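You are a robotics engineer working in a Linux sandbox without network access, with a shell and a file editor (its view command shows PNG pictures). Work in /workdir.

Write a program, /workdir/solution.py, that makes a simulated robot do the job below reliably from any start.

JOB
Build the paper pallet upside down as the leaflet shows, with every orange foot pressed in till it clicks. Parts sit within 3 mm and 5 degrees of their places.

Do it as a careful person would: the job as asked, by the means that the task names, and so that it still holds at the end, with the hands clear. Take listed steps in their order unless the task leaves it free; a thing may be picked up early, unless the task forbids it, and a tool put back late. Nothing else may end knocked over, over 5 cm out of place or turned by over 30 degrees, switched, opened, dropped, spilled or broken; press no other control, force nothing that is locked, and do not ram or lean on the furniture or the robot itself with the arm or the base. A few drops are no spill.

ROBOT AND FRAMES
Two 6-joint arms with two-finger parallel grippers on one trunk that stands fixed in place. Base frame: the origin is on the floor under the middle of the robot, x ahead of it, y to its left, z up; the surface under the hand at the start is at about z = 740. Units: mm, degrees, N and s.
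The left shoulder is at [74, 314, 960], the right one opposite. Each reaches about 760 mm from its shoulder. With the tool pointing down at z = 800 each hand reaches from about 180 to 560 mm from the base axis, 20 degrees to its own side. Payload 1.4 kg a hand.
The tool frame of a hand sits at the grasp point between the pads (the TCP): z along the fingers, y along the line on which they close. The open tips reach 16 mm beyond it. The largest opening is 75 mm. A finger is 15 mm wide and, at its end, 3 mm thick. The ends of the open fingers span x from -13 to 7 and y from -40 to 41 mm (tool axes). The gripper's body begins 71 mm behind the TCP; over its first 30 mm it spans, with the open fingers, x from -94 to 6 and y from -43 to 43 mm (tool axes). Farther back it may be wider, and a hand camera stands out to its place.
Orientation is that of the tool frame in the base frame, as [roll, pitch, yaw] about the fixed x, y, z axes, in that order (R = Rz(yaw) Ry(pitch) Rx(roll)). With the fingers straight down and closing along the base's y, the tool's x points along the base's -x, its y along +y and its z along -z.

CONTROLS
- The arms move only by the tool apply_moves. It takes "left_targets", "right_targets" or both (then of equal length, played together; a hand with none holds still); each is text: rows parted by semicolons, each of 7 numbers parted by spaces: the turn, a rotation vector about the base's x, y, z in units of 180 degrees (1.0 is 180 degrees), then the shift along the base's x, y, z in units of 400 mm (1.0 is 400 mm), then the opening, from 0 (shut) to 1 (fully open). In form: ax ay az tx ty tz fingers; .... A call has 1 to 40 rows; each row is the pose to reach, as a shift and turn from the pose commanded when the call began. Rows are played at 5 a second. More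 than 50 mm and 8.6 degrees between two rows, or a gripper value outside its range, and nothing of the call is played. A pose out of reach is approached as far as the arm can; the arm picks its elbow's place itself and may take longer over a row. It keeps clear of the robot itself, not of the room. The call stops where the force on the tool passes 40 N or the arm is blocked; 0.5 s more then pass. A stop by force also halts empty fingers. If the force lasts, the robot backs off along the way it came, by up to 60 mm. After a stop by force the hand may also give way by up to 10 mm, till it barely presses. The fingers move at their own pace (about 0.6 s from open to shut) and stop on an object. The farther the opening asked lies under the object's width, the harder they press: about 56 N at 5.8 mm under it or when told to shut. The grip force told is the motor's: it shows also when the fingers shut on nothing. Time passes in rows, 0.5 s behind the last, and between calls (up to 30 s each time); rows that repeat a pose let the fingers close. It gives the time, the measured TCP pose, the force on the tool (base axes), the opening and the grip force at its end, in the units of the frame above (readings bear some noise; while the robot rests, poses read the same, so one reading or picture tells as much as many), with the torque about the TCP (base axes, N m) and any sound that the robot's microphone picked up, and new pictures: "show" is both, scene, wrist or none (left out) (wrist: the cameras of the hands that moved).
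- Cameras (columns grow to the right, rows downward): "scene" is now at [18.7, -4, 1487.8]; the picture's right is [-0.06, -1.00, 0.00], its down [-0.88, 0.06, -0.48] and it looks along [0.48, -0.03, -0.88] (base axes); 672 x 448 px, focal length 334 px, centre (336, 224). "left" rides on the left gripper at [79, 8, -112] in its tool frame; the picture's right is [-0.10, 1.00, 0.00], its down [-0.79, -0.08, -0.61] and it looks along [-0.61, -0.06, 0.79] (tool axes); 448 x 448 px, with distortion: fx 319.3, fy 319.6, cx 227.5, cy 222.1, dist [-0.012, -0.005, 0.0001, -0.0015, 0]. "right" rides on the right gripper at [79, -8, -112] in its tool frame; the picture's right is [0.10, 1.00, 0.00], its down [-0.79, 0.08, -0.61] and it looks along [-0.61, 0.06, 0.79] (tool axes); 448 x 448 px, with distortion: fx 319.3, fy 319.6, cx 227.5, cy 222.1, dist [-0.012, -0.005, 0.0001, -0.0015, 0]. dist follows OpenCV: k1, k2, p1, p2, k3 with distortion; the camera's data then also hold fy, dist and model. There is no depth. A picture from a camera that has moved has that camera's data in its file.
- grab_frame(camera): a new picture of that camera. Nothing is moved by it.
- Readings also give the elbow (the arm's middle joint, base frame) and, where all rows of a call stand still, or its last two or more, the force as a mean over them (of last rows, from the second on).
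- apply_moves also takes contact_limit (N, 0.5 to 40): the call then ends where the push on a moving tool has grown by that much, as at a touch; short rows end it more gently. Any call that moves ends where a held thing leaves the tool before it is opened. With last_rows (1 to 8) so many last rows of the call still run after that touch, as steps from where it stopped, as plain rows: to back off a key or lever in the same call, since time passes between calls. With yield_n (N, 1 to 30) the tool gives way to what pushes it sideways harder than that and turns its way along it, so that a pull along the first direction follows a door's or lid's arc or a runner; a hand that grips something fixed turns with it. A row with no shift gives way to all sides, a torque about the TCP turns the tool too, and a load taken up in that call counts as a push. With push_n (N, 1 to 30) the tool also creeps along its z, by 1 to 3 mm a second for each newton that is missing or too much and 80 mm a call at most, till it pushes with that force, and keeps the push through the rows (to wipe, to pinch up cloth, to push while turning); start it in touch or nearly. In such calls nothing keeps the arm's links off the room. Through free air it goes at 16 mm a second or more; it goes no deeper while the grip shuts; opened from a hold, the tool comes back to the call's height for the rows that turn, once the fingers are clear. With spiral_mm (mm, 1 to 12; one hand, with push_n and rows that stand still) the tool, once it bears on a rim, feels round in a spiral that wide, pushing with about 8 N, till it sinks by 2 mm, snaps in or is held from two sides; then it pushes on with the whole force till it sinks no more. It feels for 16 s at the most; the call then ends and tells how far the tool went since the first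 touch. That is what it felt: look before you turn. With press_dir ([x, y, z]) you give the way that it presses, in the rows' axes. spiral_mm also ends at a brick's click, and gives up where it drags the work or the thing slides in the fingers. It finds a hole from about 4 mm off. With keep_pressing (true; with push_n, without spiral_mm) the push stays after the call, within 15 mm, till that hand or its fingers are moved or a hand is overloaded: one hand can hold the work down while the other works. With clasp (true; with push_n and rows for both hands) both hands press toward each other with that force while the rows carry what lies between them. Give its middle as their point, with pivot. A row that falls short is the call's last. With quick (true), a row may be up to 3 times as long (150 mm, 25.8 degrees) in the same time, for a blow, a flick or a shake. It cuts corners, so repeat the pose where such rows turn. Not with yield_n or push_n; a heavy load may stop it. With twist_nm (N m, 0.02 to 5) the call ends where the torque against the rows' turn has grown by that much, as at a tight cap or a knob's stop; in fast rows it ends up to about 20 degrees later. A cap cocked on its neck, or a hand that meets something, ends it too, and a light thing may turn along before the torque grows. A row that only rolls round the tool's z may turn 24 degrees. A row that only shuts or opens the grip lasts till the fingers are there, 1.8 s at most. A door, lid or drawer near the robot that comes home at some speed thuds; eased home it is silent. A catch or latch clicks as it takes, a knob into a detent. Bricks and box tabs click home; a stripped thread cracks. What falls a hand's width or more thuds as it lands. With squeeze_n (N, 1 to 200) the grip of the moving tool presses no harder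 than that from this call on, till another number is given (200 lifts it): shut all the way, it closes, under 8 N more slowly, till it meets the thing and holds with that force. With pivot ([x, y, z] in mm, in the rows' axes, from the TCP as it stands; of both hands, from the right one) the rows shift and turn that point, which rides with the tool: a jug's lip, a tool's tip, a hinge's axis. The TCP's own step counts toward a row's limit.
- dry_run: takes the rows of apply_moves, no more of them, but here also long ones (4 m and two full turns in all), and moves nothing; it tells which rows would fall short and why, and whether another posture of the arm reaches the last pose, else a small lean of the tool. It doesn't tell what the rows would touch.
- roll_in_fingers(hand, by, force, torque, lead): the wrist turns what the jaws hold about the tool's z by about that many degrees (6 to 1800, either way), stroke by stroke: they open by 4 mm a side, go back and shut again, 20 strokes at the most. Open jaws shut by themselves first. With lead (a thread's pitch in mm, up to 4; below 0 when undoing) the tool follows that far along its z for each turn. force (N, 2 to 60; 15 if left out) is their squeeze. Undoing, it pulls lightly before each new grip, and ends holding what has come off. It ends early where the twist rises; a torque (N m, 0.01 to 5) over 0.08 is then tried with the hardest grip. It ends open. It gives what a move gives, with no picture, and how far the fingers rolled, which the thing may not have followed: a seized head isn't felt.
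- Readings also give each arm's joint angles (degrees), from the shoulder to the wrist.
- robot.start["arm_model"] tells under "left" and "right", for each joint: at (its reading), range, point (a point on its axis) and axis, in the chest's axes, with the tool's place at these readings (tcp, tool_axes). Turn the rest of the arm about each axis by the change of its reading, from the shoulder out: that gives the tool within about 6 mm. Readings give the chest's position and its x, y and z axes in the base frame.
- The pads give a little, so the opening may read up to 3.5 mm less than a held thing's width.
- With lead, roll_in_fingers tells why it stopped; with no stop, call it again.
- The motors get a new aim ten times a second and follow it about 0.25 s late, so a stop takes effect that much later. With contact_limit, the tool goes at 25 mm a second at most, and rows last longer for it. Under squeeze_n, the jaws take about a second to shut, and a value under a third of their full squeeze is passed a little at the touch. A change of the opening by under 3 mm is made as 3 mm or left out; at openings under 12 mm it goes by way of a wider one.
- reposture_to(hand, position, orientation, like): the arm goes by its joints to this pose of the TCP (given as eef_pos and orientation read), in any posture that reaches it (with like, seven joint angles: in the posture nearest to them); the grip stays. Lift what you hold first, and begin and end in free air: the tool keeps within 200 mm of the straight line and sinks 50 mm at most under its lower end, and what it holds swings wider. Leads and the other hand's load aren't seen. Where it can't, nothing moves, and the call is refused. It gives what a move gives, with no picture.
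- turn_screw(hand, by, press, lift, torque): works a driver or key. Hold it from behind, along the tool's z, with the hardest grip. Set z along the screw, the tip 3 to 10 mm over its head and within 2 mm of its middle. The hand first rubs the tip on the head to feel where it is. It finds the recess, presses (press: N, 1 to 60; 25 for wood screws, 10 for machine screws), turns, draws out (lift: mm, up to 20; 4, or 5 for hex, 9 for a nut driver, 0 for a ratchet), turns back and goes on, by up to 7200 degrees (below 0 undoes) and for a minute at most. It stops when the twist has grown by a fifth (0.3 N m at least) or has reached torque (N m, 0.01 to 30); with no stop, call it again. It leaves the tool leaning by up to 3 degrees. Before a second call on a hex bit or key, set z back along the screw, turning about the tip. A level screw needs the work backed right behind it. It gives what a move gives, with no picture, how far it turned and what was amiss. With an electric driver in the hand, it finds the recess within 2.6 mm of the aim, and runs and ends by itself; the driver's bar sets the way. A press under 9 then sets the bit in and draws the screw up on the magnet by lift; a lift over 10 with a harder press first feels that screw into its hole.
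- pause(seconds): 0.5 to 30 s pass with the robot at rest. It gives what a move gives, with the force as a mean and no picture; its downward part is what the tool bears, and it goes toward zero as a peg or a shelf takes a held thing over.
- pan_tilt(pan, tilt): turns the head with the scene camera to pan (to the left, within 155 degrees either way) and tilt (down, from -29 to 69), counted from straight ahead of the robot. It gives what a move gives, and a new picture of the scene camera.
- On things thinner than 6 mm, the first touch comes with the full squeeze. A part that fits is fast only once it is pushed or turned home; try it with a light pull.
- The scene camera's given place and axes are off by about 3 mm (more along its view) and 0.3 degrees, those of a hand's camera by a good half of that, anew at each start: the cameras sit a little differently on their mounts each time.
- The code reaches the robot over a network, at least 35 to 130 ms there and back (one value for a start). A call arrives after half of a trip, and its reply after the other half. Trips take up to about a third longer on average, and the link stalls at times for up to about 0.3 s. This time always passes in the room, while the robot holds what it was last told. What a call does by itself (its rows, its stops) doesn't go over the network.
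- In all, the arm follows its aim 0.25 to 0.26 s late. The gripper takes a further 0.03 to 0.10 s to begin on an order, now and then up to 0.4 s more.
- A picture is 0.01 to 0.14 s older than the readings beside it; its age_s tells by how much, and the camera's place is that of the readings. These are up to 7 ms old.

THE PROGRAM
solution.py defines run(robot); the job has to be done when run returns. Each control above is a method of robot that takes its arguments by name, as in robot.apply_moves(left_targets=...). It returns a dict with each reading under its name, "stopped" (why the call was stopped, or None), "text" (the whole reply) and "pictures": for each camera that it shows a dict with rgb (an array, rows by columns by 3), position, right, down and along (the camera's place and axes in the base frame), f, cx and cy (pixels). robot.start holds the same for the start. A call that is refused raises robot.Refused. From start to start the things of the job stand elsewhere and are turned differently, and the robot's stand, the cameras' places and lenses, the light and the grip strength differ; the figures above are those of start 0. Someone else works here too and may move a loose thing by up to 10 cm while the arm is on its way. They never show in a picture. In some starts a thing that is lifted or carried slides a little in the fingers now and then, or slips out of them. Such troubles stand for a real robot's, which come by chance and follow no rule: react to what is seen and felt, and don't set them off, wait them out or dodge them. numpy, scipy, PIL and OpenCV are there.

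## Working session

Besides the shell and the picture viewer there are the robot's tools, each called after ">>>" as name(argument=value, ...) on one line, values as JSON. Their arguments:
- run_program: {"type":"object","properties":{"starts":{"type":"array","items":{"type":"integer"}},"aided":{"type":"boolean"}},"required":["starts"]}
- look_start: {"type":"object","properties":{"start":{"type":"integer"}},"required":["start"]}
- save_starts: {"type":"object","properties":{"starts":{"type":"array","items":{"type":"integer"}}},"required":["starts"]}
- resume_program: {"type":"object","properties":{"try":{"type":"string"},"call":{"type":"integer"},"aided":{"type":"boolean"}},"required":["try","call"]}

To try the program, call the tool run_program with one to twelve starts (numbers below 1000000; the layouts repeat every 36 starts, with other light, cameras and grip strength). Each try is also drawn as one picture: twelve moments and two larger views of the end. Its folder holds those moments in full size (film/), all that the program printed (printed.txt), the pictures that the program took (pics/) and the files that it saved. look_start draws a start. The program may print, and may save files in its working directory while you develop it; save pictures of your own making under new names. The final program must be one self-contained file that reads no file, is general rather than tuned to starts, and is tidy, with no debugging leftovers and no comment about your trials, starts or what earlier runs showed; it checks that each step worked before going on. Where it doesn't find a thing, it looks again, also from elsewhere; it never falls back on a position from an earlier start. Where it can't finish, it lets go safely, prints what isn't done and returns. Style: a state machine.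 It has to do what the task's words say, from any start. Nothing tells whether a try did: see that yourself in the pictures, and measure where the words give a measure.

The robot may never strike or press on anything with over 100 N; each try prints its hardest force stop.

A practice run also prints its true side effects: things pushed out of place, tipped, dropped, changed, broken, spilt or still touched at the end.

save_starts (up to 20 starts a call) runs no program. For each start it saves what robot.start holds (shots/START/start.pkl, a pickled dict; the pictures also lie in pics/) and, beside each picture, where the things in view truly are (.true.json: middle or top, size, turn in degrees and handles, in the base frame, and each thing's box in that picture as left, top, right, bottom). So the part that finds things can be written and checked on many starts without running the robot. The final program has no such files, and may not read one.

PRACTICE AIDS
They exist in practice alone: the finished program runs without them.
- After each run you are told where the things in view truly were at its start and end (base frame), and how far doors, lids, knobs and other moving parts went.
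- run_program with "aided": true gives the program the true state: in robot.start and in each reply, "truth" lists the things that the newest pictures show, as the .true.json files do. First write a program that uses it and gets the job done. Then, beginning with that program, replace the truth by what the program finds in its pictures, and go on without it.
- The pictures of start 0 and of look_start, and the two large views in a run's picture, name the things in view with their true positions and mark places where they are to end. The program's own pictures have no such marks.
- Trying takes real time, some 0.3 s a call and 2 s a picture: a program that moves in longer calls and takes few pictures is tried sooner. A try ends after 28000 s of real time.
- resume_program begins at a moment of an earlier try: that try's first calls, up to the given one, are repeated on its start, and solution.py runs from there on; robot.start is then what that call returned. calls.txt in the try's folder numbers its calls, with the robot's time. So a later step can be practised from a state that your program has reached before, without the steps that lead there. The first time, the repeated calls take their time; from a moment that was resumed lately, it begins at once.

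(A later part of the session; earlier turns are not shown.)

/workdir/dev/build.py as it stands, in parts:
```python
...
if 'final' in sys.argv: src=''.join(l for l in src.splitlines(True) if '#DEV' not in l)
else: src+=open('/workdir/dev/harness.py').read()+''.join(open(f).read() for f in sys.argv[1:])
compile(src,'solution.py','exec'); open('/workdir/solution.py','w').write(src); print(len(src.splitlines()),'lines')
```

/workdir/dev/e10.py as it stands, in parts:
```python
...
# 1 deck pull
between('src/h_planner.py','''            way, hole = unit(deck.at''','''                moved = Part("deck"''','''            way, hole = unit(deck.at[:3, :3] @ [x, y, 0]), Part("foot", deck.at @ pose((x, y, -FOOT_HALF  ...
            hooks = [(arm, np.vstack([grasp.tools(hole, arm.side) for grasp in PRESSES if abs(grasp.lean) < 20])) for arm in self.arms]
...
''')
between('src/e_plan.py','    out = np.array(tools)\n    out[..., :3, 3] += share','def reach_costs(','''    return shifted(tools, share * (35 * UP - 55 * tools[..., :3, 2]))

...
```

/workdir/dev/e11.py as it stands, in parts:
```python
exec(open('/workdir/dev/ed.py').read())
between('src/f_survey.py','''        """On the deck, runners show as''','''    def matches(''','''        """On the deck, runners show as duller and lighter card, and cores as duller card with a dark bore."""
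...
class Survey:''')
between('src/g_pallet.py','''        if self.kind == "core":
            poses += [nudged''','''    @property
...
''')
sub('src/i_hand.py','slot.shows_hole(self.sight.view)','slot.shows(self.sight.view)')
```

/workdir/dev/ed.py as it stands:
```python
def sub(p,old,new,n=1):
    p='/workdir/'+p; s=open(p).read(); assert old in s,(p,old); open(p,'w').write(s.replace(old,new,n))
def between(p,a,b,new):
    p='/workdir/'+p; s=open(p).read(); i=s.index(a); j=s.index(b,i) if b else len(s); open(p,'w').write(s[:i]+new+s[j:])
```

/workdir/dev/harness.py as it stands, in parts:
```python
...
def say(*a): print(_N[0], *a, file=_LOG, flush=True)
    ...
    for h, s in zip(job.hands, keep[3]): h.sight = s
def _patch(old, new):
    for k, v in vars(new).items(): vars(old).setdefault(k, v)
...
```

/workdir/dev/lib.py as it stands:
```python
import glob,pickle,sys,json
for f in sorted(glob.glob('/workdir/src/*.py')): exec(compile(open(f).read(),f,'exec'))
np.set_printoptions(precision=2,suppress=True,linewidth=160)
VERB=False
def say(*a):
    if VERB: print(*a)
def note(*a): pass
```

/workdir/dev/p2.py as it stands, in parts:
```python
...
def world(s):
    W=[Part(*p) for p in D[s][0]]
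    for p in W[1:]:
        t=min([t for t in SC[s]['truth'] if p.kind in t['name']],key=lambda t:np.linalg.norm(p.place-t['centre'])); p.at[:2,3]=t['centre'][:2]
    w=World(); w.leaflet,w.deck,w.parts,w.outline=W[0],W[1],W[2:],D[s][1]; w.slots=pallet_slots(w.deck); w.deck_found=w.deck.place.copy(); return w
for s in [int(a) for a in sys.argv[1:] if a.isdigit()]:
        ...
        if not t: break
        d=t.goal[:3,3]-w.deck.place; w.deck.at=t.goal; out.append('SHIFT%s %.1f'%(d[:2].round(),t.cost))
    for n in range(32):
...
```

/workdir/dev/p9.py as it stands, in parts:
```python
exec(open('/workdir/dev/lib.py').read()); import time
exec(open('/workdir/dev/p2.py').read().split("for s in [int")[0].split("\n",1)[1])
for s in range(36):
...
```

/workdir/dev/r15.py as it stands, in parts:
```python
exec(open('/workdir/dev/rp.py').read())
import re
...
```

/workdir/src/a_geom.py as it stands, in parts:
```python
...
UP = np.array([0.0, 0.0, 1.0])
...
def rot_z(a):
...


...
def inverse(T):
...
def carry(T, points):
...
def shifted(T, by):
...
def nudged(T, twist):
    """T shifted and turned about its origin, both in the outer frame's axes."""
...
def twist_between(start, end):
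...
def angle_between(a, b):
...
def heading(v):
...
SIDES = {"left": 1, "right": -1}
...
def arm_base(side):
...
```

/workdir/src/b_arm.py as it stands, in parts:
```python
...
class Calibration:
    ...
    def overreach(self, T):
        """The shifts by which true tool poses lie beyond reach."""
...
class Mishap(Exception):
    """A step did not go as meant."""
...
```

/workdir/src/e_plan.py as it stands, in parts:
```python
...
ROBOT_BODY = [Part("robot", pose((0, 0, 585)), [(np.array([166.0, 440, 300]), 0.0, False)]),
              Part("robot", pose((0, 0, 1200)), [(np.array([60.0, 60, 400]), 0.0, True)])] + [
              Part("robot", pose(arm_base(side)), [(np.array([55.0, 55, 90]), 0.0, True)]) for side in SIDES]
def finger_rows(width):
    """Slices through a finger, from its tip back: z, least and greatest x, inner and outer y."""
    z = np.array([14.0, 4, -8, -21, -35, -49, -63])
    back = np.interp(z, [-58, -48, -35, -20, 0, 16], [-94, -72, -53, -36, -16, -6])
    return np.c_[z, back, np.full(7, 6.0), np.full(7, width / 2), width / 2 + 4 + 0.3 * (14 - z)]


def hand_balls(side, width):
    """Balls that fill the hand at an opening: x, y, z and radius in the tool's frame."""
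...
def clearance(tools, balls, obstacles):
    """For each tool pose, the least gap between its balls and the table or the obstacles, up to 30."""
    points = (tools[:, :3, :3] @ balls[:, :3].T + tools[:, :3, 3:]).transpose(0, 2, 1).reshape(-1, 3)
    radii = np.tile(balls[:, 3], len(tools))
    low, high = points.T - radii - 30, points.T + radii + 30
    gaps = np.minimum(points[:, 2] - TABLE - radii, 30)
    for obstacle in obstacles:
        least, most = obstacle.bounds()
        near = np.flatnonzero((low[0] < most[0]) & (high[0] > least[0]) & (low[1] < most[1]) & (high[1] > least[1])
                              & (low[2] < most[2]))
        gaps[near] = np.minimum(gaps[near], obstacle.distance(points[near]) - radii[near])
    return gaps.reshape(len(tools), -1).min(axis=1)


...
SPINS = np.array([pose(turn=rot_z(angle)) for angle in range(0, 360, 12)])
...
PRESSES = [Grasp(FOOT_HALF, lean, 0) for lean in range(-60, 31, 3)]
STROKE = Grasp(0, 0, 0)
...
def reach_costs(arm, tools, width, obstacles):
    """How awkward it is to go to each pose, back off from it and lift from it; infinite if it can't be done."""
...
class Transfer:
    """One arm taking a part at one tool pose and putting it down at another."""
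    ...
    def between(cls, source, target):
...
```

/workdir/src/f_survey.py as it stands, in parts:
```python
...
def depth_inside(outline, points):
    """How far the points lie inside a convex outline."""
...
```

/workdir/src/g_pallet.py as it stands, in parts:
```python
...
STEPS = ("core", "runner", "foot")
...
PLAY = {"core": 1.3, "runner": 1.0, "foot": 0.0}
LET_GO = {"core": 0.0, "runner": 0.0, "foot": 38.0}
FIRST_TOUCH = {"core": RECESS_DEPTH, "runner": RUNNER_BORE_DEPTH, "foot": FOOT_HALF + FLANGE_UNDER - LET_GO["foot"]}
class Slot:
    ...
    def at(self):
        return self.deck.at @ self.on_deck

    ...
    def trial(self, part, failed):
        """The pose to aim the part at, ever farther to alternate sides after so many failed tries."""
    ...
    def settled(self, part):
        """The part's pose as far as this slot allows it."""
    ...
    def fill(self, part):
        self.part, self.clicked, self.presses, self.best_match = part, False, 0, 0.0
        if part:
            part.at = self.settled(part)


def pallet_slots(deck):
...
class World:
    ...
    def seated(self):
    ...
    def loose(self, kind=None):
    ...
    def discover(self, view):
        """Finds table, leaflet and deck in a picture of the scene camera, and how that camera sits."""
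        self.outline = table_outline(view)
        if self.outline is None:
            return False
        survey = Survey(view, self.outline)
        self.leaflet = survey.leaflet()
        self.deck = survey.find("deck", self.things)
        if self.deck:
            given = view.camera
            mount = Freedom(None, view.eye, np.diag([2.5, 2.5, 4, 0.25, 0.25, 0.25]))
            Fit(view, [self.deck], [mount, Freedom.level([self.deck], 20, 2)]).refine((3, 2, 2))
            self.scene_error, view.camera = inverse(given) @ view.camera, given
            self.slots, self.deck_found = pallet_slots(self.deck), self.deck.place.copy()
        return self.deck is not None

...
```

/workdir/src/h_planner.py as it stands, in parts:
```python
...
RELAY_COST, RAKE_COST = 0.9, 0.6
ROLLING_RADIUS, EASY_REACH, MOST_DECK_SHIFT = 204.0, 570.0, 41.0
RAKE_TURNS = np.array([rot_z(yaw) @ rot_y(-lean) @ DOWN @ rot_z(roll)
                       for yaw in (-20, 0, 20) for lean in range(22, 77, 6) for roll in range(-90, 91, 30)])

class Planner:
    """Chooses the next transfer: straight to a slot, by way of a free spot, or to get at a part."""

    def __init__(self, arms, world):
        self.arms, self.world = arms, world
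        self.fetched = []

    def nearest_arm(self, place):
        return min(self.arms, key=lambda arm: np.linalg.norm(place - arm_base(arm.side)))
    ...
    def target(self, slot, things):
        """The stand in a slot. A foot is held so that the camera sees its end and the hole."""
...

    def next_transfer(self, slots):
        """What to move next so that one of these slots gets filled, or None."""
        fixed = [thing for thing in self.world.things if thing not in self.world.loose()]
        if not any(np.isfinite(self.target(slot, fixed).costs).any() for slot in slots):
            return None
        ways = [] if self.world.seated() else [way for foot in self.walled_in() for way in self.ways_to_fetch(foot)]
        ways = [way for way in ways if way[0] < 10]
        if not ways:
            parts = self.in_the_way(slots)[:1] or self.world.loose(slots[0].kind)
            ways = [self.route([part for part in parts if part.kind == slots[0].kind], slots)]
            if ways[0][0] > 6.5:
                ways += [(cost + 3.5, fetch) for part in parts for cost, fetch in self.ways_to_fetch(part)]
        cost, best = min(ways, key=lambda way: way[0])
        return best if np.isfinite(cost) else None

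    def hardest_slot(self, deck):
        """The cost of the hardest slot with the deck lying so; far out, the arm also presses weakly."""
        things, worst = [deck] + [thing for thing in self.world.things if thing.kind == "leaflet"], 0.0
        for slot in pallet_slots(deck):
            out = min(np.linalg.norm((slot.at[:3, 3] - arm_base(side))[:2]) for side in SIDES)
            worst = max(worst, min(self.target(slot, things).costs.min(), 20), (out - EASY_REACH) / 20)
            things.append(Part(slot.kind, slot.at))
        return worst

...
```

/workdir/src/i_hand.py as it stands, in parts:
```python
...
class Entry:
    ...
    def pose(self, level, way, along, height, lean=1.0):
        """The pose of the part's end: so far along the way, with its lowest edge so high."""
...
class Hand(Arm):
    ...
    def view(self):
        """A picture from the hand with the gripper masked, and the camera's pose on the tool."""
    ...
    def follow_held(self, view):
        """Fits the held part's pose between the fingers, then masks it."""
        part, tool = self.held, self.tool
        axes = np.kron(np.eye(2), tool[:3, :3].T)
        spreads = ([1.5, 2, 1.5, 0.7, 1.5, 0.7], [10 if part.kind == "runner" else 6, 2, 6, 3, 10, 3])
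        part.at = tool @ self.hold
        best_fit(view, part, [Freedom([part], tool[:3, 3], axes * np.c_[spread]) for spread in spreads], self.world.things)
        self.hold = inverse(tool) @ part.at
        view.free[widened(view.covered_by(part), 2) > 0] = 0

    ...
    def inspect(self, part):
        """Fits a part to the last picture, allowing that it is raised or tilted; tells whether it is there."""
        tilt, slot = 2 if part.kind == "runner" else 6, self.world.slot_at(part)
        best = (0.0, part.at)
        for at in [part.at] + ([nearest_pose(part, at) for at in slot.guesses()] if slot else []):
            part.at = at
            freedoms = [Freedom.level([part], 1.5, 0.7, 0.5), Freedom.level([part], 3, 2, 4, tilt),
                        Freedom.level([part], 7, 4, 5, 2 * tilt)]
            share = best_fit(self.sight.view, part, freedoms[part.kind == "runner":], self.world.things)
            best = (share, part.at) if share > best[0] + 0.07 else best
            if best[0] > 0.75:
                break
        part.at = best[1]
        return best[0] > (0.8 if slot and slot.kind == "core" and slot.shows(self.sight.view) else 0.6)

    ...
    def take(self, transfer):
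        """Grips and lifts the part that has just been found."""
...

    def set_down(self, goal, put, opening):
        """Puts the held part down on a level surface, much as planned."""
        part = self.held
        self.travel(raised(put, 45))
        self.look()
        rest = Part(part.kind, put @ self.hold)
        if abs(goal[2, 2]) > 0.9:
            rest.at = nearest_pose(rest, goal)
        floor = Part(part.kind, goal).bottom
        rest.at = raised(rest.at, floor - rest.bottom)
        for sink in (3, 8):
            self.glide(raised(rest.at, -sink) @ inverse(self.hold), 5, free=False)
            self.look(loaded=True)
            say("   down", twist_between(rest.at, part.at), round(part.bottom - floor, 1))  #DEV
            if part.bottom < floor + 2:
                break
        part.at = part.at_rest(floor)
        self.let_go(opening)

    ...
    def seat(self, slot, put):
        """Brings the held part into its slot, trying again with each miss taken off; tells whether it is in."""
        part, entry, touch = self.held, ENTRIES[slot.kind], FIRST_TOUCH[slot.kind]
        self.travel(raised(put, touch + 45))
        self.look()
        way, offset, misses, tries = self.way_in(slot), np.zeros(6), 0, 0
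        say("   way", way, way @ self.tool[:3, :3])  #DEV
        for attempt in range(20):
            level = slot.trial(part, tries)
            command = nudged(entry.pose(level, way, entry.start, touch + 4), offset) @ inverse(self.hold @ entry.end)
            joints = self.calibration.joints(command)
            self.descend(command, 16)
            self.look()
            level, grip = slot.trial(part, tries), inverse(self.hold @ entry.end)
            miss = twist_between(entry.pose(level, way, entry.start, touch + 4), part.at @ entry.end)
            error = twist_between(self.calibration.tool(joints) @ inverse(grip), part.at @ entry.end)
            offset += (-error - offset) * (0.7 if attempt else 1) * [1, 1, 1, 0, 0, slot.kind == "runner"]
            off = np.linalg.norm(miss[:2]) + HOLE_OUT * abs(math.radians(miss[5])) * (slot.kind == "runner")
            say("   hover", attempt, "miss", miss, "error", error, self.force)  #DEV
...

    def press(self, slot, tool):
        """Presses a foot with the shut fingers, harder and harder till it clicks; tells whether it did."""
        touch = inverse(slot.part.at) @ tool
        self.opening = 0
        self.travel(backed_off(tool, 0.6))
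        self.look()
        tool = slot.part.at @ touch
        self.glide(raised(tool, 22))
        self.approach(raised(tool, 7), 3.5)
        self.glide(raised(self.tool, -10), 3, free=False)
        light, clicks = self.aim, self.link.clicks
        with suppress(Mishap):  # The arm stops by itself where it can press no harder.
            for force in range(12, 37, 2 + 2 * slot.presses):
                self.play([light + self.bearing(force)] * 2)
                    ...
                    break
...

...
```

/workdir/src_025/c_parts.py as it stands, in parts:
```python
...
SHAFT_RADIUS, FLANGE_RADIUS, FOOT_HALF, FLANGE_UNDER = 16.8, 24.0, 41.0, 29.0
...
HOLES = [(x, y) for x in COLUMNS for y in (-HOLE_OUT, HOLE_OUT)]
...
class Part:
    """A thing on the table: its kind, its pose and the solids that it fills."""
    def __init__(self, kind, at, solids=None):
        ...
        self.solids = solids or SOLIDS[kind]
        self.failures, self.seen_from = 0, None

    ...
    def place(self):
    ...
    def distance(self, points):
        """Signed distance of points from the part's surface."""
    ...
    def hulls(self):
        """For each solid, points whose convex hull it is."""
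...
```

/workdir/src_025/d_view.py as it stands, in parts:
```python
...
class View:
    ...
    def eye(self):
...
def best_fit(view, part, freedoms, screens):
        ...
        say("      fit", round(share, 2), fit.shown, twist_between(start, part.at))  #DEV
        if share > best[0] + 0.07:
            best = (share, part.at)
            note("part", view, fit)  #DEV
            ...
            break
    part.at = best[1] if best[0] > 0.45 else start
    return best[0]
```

```bash
cd /workdir && cat > dev/e12.py <<'EOF'
exec(open('/workdir/dev/ed.py').read())
sub('src/d_view.py','''        if share > best[0] + 0.07:
''','''        if share > max(best[0] + 0.07, 0.6 if freedom is freedoms[-1] else 0.45):
''')
sub('src/d_view.py','''    part.at = best[1] if best[0] > 0.45 else start
''','''    part.at = best[1]
''')
sub('src/i_hand.py','''        spreads = ([1.5, 2, 1.5, 0.7, 1.5, 0.7], [10 if part.kind == "runner" else 6, 2, 6, 3, 10, 3])
        part.at = tool @ self.hold
''','''        part.at = tool @ self.hold
        end_on = part.kind == "foot" and angle_between(part.axis, view.eye - part.place) < 12
        spreads = ([1.5, 2, 1.5, 0.7, 1.5, 0.7], [10 if part.kind == "runner" else 6, 2, 6] + ([0.7] * 3 if end_on else [3, 10, 3]))
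''')
sub('src/e_plan.py','[-94, -72, -53, -36, -16, -6]','[-95, -80, -59, -39, -16, -6]')
sub('src/c_parts.py','self.failures, self.seen_from = 0, None','self.failures, self.seen_from, self.margin = 0, None, 0.0')
sub('src/e_plan.py','obstacle.distance(points[near]) - radii[near])','obstacle.distance(points[near]) - radii[near] - obstacle.margin)')
sub('src/g_pallet.py','''        self.part, self.clicked, self.presses, self.best_match = part, False, 0, 0.0
        if part:
            part.at = self.settled(part)
''','''        if self.part:
            self.part.margin = 0.0
        self.part, self.clicked, self.presses, self.best_match = part, False, 0, 0.0
        if part:
            part.at, part.margin = self.settled(part), MARGINS[self.kind]
''')
sub('src/g_pallet.py','''LET_GO = {''','''MARGINS = {"core": 0.0, "runner": 4.0, "foot": 0.0}  # A touch on its end tips a seated runner off.
LET_GO = {''')
sub('src/i_hand.py','''    def set_down(self, goal, put, opening):''','''    def check_room(self, goal):
        """Makes sure that the hand, as it now holds its part, can bring it to this pose."""
        tool = goal @ inverse(self.hold)
        gap = clearance(tool[None], hand_balls(self.side, self.width), self.obstacles)[0]
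        say("   room", round(gap, 1), np.linalg.norm(self.calibration.overreach(tool)))  #DEV
        if gap < -5 or np.linalg.norm(self.calibration.overreach(tool)) > 8:
            raise Mishap("a %s lies awkwardly in the fingers" % self.held.kind)

    def set_down(self, goal, put, opening):''')
sub('src/i_hand.py','''        for sink in (3, 8):
''','''        self.check_room(rest.at)
        for sink in (3, 8):
''')
sub('src/i_hand.py','''            level = slot.trial(part, tries)
            command''','''            level = slot.trial(part, tries)
            self.check_room(level)
            command''')
# the deck's pull
between('src/h_planner.py','    def next_transfer','        ways = [] if self.world.seated()','''    def next_transfer(self, slots):
        """What to move next so that one of these slots gets filled, or None."""
        fixed = [thing for thing in self.world.things if thing not in self.world.loose()]
        slots = [slot for slot in slots if np.isfinite(self.target(slot, fixed).costs).any()]
        if not slots:
            return None
''')
between('src/h_planner.py','    def hardest_slot','    def press(self','''    def hardest_slot(self, deck, enough=20.0):
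        """The cost of the hardest slot with the deck lying so, up to enough; far out, the arm also presses weakly."""
        fixed, slots, worst = [deck] + [thing for thing in self.world.things if thing.kind == "leaflet"], pallet_slots(deck), 0.0
        outs = [min(np.linalg.norm((slot.at[:3, 3] - arm_base(side))[:2]) for side in SIDES) for slot in slots]
        for number in np.argsort(outs)[::-1]:
            worst = max(worst, (outs[number] - EASY_REACH) / 20)
            if worst < enough:
                built = [Part(slot.kind, slot.at) for slot in slots[:number]]
                worst = max(worst, self.target(slots[number], fixed + built).costs.min())
        return min(worst, enough)

    def may_lie(self, deck):
        """Whether the deck may be moved to lie so, and how many loose parts it would meet there."""
        world, change = self.world, twist_between(self.world.deck_found, deck.at)
        met = [other for other in world.things + ROBOT_BODY if other is not world.deck
               and min([deck.distance(hull).min() for hull in other.hulls()] + [other.distance(deck.hulls()[0]).min()]) < 3]
        return (np.linalg.norm(change[:3]) <= MOST_DECK_SHIFT and abs(change[5]) <= MOST_DECK_TURN
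                and all(other.kind in STEPS for other in met)
                and depth_inside(world.outline, carry(deck.at, np.c_[HOLES, np.zeros(6)])).min() > 10), len(met)

    def deck_pull(self):
        """If a slot is hardly within reach: the short pull at one of the deck's holes that helps most; else None."""
        deck = self.world.deck
        others = [thing for thing in self.world.things if thing is not deck] + ROBOT_BODY
        least, best = self.hardest_slot(deck) - 0.4, None
        for x, y in HOLES if least > 1.5 else ():
            hole = Part("foot", deck.at @ pose((x, y, -FOOT_HALF - 3)))
            hooks = [(arm, np.vstack([grasp.tools(hole, arm.side) for grasp in PRESSES if abs(grasp.lean) < 20])) for arm in self.arms]
            hooks = [(arm, tools, reach_costs(arm, tools, 0, others)) for arm, tools in hooks]
            for way, length in [(rot_z(angle) @ [1, 0, 0], length) for angle in range(90, 271, 30) for length in (40, 30, 20, 10)]:
                moved = Part("deck", dragged(deck.at, hole.place, length * way))
                allowed, met = self.may_lie(moved)
                cost = 0.3 * met + 0.004 * length if allowed and any(np.isfinite(hook[2]).any() for hook in hooks) else np.inf
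                cost += self.hardest_slot(moved, least - cost) if cost < least else 0
                for arm, tools, costs in hooks if cost < least else ():
                    costs = cost + 0.03 * (costs + reach_costs(arm, shifted(tools, (length + 25) * way), 0, others))
                    if costs.min() < least:
                        least, hook = costs.min(), tools[costs.argmin()]
                        best = Transfer(deck, arm, STROKE, hook, shifted(hook, length * way), least, moved.at)
        return best

''')
sub('src/h_planner.py','''ROLLING_RADIUS, EASY_REACH, MOST_DECK_SHIFT = 204.0, 570.0, 41.0
''','''ROLLING_RADIUS, EASY_REACH = 204.0, 570.0
MOST_DECK_SHIFT, MOST_DECK_TURN, DECK_GYRATION = 41.0, 18.0, 190.0
''')
sub('src/h_planner.py','''class Planner:''','''def dragged(deck, point, by):
    """The pose that the deck slides to as one of its points is drawn along."""
    lever = np.cross(UP, point - deck[:3, 3]) / DECK_GYRATION
    shift = np.linalg.solve(np.eye(3) + np.outer(lever, lever), by)
    return nudged(deck, np.r_[shift, 0, 0, math.degrees(lever @ shift / DECK_GYRATION)])


class Planner:''')
sub('src/g_pallet.py','self.deck.place.copy()','self.deck.at')
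sub('dev/p2.py','w.deck_found=w.deck.place.copy()','w.deck_found=w.deck.at')
sub('dev/p2.py',"out.append('SHIFT%s %.1f'%(d[:2].round(),t.cost))","out.append('SHIFT%s %.1f'%(twist_between(t.origin,t.goal)[[0,1,5]].round(),t.cost))")
for f in ('dev/rp.py','dev/harness.py'):
    sub(f,"def _patch(old","def _patch(old",1)
EOF
python dev/e12.py && python dev/build.py && cat dev/p9.py
```

```text
2424 lines
exec(open('/workdir/dev/lib.py').read()); import time
exec(open('/workdir/dev/p2.py').read().split("for s in [int")[0].split("\n",1)[1])
for s in range(36):
    w=world(s); P=Planner(arms,w); out=['h%.1f'%P.hardest_slot(w.deck)]; t0=time.time()
    for k in range(4):
        t=P.deck_pull()
        if not t: break
        d=t.goal[:3,3]-w.deck.place; w.deck.at=t.goal; out.append('SHIFT%s %s at %s %.1f h%.1f'%(d[:2].round(),t.arm.side,t.take[:2,3].round(),t.cost,P.hardest_slot(w.deck)))
    if len(out)>1 or float(out[0][1:])>1.3: print(s,'%.0fs'%(time.time()-t0),' '.join(out),flush=True)
```

```bash
cd /workdir && cat > dev/p9.py <<'EOF'
exec(open('/workdir/dev/lib.py').read()); import time
exec(open('/workdir/dev/p2.py').read().split("for s in [int")[0].split("\n",1)[1])
for a in arms: a.calibration.x[12]=float(sys.argv[1])
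for s in range(36):
    w=world(s); P=Planner(arms,w); out=['h%.1f'%P.hardest_slot(w.deck)]; t0=time.time()
    for k in range(4):
        t=P.deck_pull()
        if not t: break
        d=twist_between(w.deck.at,t.goal)[[0,1,5]]; w.deck.at=t.goal; out.append('%s %s%s by %s h%.1f;'%(d.round(),t.arm.side[0],t.take[:2,3].round(),(t.put-t.take)[:2,3].round(),P.hardest_slot(w.deck)))
    if len(out)>1 or float(out[0][1:])>1.7: print(s,'%.0fs'%(time.time()-t0),' '.join(out),flush=True)
EOF
(python dev/p9.py 0 > /tmp/p0.txt & python dev/p9.py -22 > /tmp/p1.txt; wait; cat /tmp/p0.txt; echo; cat /tmp/p1.txt) | sed 's/  */ /g' | cut -c1-250
```

```text
4 4s h2.0 [-35. -15. 2.] r[382. -24.] by [-35. -20.] h0.5;
8 2s h3.3 [-27. -25. -3.] r[ 418. -189.] by [-35. -20.] h1.4;
10 3s h2.6 [-21. 34. -0.] l[398. 177.] by [-20. 35.] h0.9;
15 3s h20.0 [-35. 20. -0.] l[285. 79.] by [-35. 20.] h1.1;
17 6s h3.9 [-30. -1. -5.] r[439. -56.] by [-40. 0.] h1.3;
18 2s h2.2 [-40. -0. -0.] r[418. -95.] by [-40. 0.] h0.5;
23 4s h20.0 [-26. -20. -4.] r[ 450. -109.] by [-35. -20.] h1.1;
24 4s h20.0 [-30. 1. -5.] r[ 451. -163.] by [-40. 0.] h1.2;
27 3s h20.0

4 3s h2.0 [-35. -15. 2.] r[382. -24.] by [-35. -20.] h0.5;
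8 2s h3.3 [-27. -25. -3.] r[ 417. -189.] by [-35. -20.] h1.4;
10 3s h2.6 [-21. 34. -0.] l[398. 177.] by [-20. 35.] h0.9;
15 2s h20.0 [-35. 9. 3.] l[284. 78.] by [-40. 0.] h1.6;
17 4s h20.0 [-35. -9. -3.] r[277. -46.] by [-40. 0.] h2.1;
18 2s h2.2 [-40. -0. -0.] r[418. -95.] by [-40. 0.] h0.5;
23 2s h20.0 [-30. -0. -5.] r[ 450. -109.] by [-40. 0.] h1.7;
24 5s h20.0 [-26. 20. 4.] l[437. 55.] by [-35. 20.] h2.0;
27 2s h20.0
```

```bash
cd /workdir && cat > dev/p10.py <<'EOF'
exec(open('/workdir/dev/lib.py').read()); import time
exec(open('/workdir/dev/p2.py').read().split("for s in [int")[0].split("\n",1)[1])
w=world(27); P=Planner(arms,w); print(w.deck.place,heading(w.deck.at[:3,0]),w.outline)
for tw in ([0,0,0],[-20,0,0],[-40,0,0],[-33,22,0],[-33,-22,0],[-30,0,5],[-30,0,-5],[-30,0,10],[-30,0,-10]):
    d=Part('deck',nudged(w.deck.at,np.r_[tw[:2],0,0,0,tw[2]])); sl=pallet_slots(d)
    print(tw,P.may_lie(d),depth_inside(w.outline, carry(d.at, np.c_[HOLES, np.zeros(6)])).min().round(),[round(float(P.target(s,[d,w.leaflet]+[Part(x.kind,x.at) for x in sl[:i]]).costs.min()),1) for i,s in enumerate(sl)])
EOF
python dev/p10.py; grep PULL runs/025_start63/log.txt
```

```text
[375. -87. 750.] 176.25813538763651 [[ 880.56 -681.63  740.  ]
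 [ 875.72 -683.36  740.  ]
 [ 707.16 -685.42  740.  ]
 [ 271.9  -684.85  740.  ]
 [ 209.67 -684.74  740.  ]
 [ 181.58 -684.12  740.  ]
 [ 171.07 -678.83  740.  ]
 [ 164.85 -669.16  740.  ]
 [ 156.63 -647.73  740.  ]
 [ 154.59 -638.09  740.  ]
 [ 154.59 -594.83  740.  ]
 [ 156.42  604.49  740.  ]
 [ 158.47  611.93  740.  ]
 [ 164.63  614.75  740.  ]
 [ 175.04  615.13  740.  ]
 [ 386.01  619.67  740.  ]
 [ 727.54  615.83  740.  ]
 [ 842.24  613.56  740.  ]
 [ 870.7   612.22  740.  ]
 [ 880.5  -230.45  740.  ]]
[0, 0, 0] (False, 1) 53.0 [0.3, 0.1, 0.1, 0.0, 0.1, 0.1, 0.8, 0.4, inf, 0.4, 0.2, 0.2, 0.1, 0.1, 0.2]
[-20, 0, 0] (False, 1) 33.0 [0.2, 0.1, 0.1, 0.0, 0.1, 0.4, 0.7, 0.4, inf, 0.3, 0.2, 0.2, 0.1, 0.2, 0.6]
[-40, 0, 0] (False, 1) 13.0 [0.2, 0.1, 0.1, 0.0, 0.9, inf, 0.6, 0.4, inf, 0.3, 0.2, 0.1, 0.1, 1.1, inf]
[-33, 22, 0] (False, 1) 20.0 [0.2, 0.1, 0.1, 0.0, 0.2, inf, 0.6, 0.4, inf, 0.3, 0.2, 0.1, 0.1, 0.3, inf]
[-33, -22, 0] (False, 1) 20.0 [0.2, 0.1, 0.1, 0.0, 0.3, inf, 0.6, 0.4, inf, 0.3, 0.2, 0.2, 0.1, 0.5, inf]
[-30, 0, 5] (False, 1) 27.0 [0.2, 0.1, 0.1, 0.0, 1.0, 0.3, 0.7, 0.4, inf, 0.3, 0.2, 0.1, 0.1, 1.1, 0.5]
[-30, 0, -5] (False, 1) 15.0 [0.2, 0.1, 0.1, 0.0, 0.1, inf, 0.6, 0.4, inf, 0.3, 0.2, 0.2, 0.1, 0.2, inf]
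[-30, 0, 10] (False, 1) 18.0 [0.2, 0.1, 0.1, 0.0, inf, 0.1, 0.9, 0.4, inf, 0.2, 0.2, 0.1, 0.1, inf, 0.2]
[-30, 0, -10] (False, 2) 8.0 [0.2, 0.1, 0.1, 0.0, 0.1, inf, 0.5, 0.4, inf, 0.3, 0.2, 0.2, 0.1, 0.1, inf]
18 PULL right [ 529. -206.  764.] [ 23.6 -18.6   0. ] 0.9
```

```bash
cd /workdir && python - <<'EOF'
exec(open('/workdir/dev/ed.py').read())
sub('src/h_planner.py',"[(rot_z(angle) @ [1, 0, 0], length) for angle in range(90, 271, 30) for length in (40, 30, 20, 10)]","[(way, length) for way in SPINS[::2, :3, 0] for length in (40, 30, 20, 10)]")
EOF
python dev/build.py; (python dev/p9.py 0 > /tmp/p0.txt & python dev/p9.py -22 > /tmp/p1.txt; wait; cat /tmp/p0.txt; echo; cat /tmp/p1.txt) | sed 's/  */ /g' | cut -c1-250;  python dev/smoke.py runs/021_start9 140 2>&1 | tail -3
```

```text
2424 lines
4 6s h2.0 [-33. -18. 3.] r[382. -24.] by [-32. -24.] h0.5;
8 4s h3.3 [-27. -27. -2.] r[ 418. -189.] by [-32. -24.] h1.4;
10 5s h2.6 [-32. 18. -3.] l[396. 16.] by [-32. 24.] h0.9;
15 4s h20.0 [-33. 22. -1.] l[285. 79.] by [-32. 24.] h1.1;
17 8s h3.9 [-33. -3. -4.] r[276. -47.] by [-39. 8.] h1.3;
18 3s h2.2 [-39. 6. -1.] r[418. -95.] by [-39. 8.] h0.5;
23 5s h20.0 [-35. -14. -2.] r[289. -98.] by [-39. -8.] h1.1;
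24 6s h20.0 [-29. 9. -5.] r[ 451. -163.] by [-39. 8.] h1.3;
27 29s h20.0 [16. -5. -2.] l[224. 30.] by [20. 0.] h0.8;

4 4s h2.0 [-39. -7. 1.] r[382. -24.] by [-39. -8.] h0.5;
8 4s h3.3 [-27. -27. -2.] r[ 417. -189.] by [-32. -24.] h1.4;
10 4s h2.6 [-32. 18. -3.] l[396. 16.] by [-32. 24.] h0.9;
15 3s h20.0 [-36. 14. 2.] l[284. 79.] by [-39. 8.] h1.6;
17 7s h20.0 [-36. -14. -2.] r[276. -47.] by [-39. -8.] h2.0;
18 3s h2.2 [-39. -7. 1.] r[418. -95.] by [-39. -8.] h0.5;
23 3s h20.0 [-29. -9. -5.] r[ 450. -109.] by [-39. -8.] h1.7;
24 7s h20.0 [-36. 14. 2.] l[275. 50.] by [-39. 8.] h2.0;
27 15s h20.0 [15. 0. -3.] l[383. 22.] by [20. 0.] h0.9;
Trouble: a core is not where it was
calls 131 robot s 274.3 real s 13 cpu 16
replayed
```

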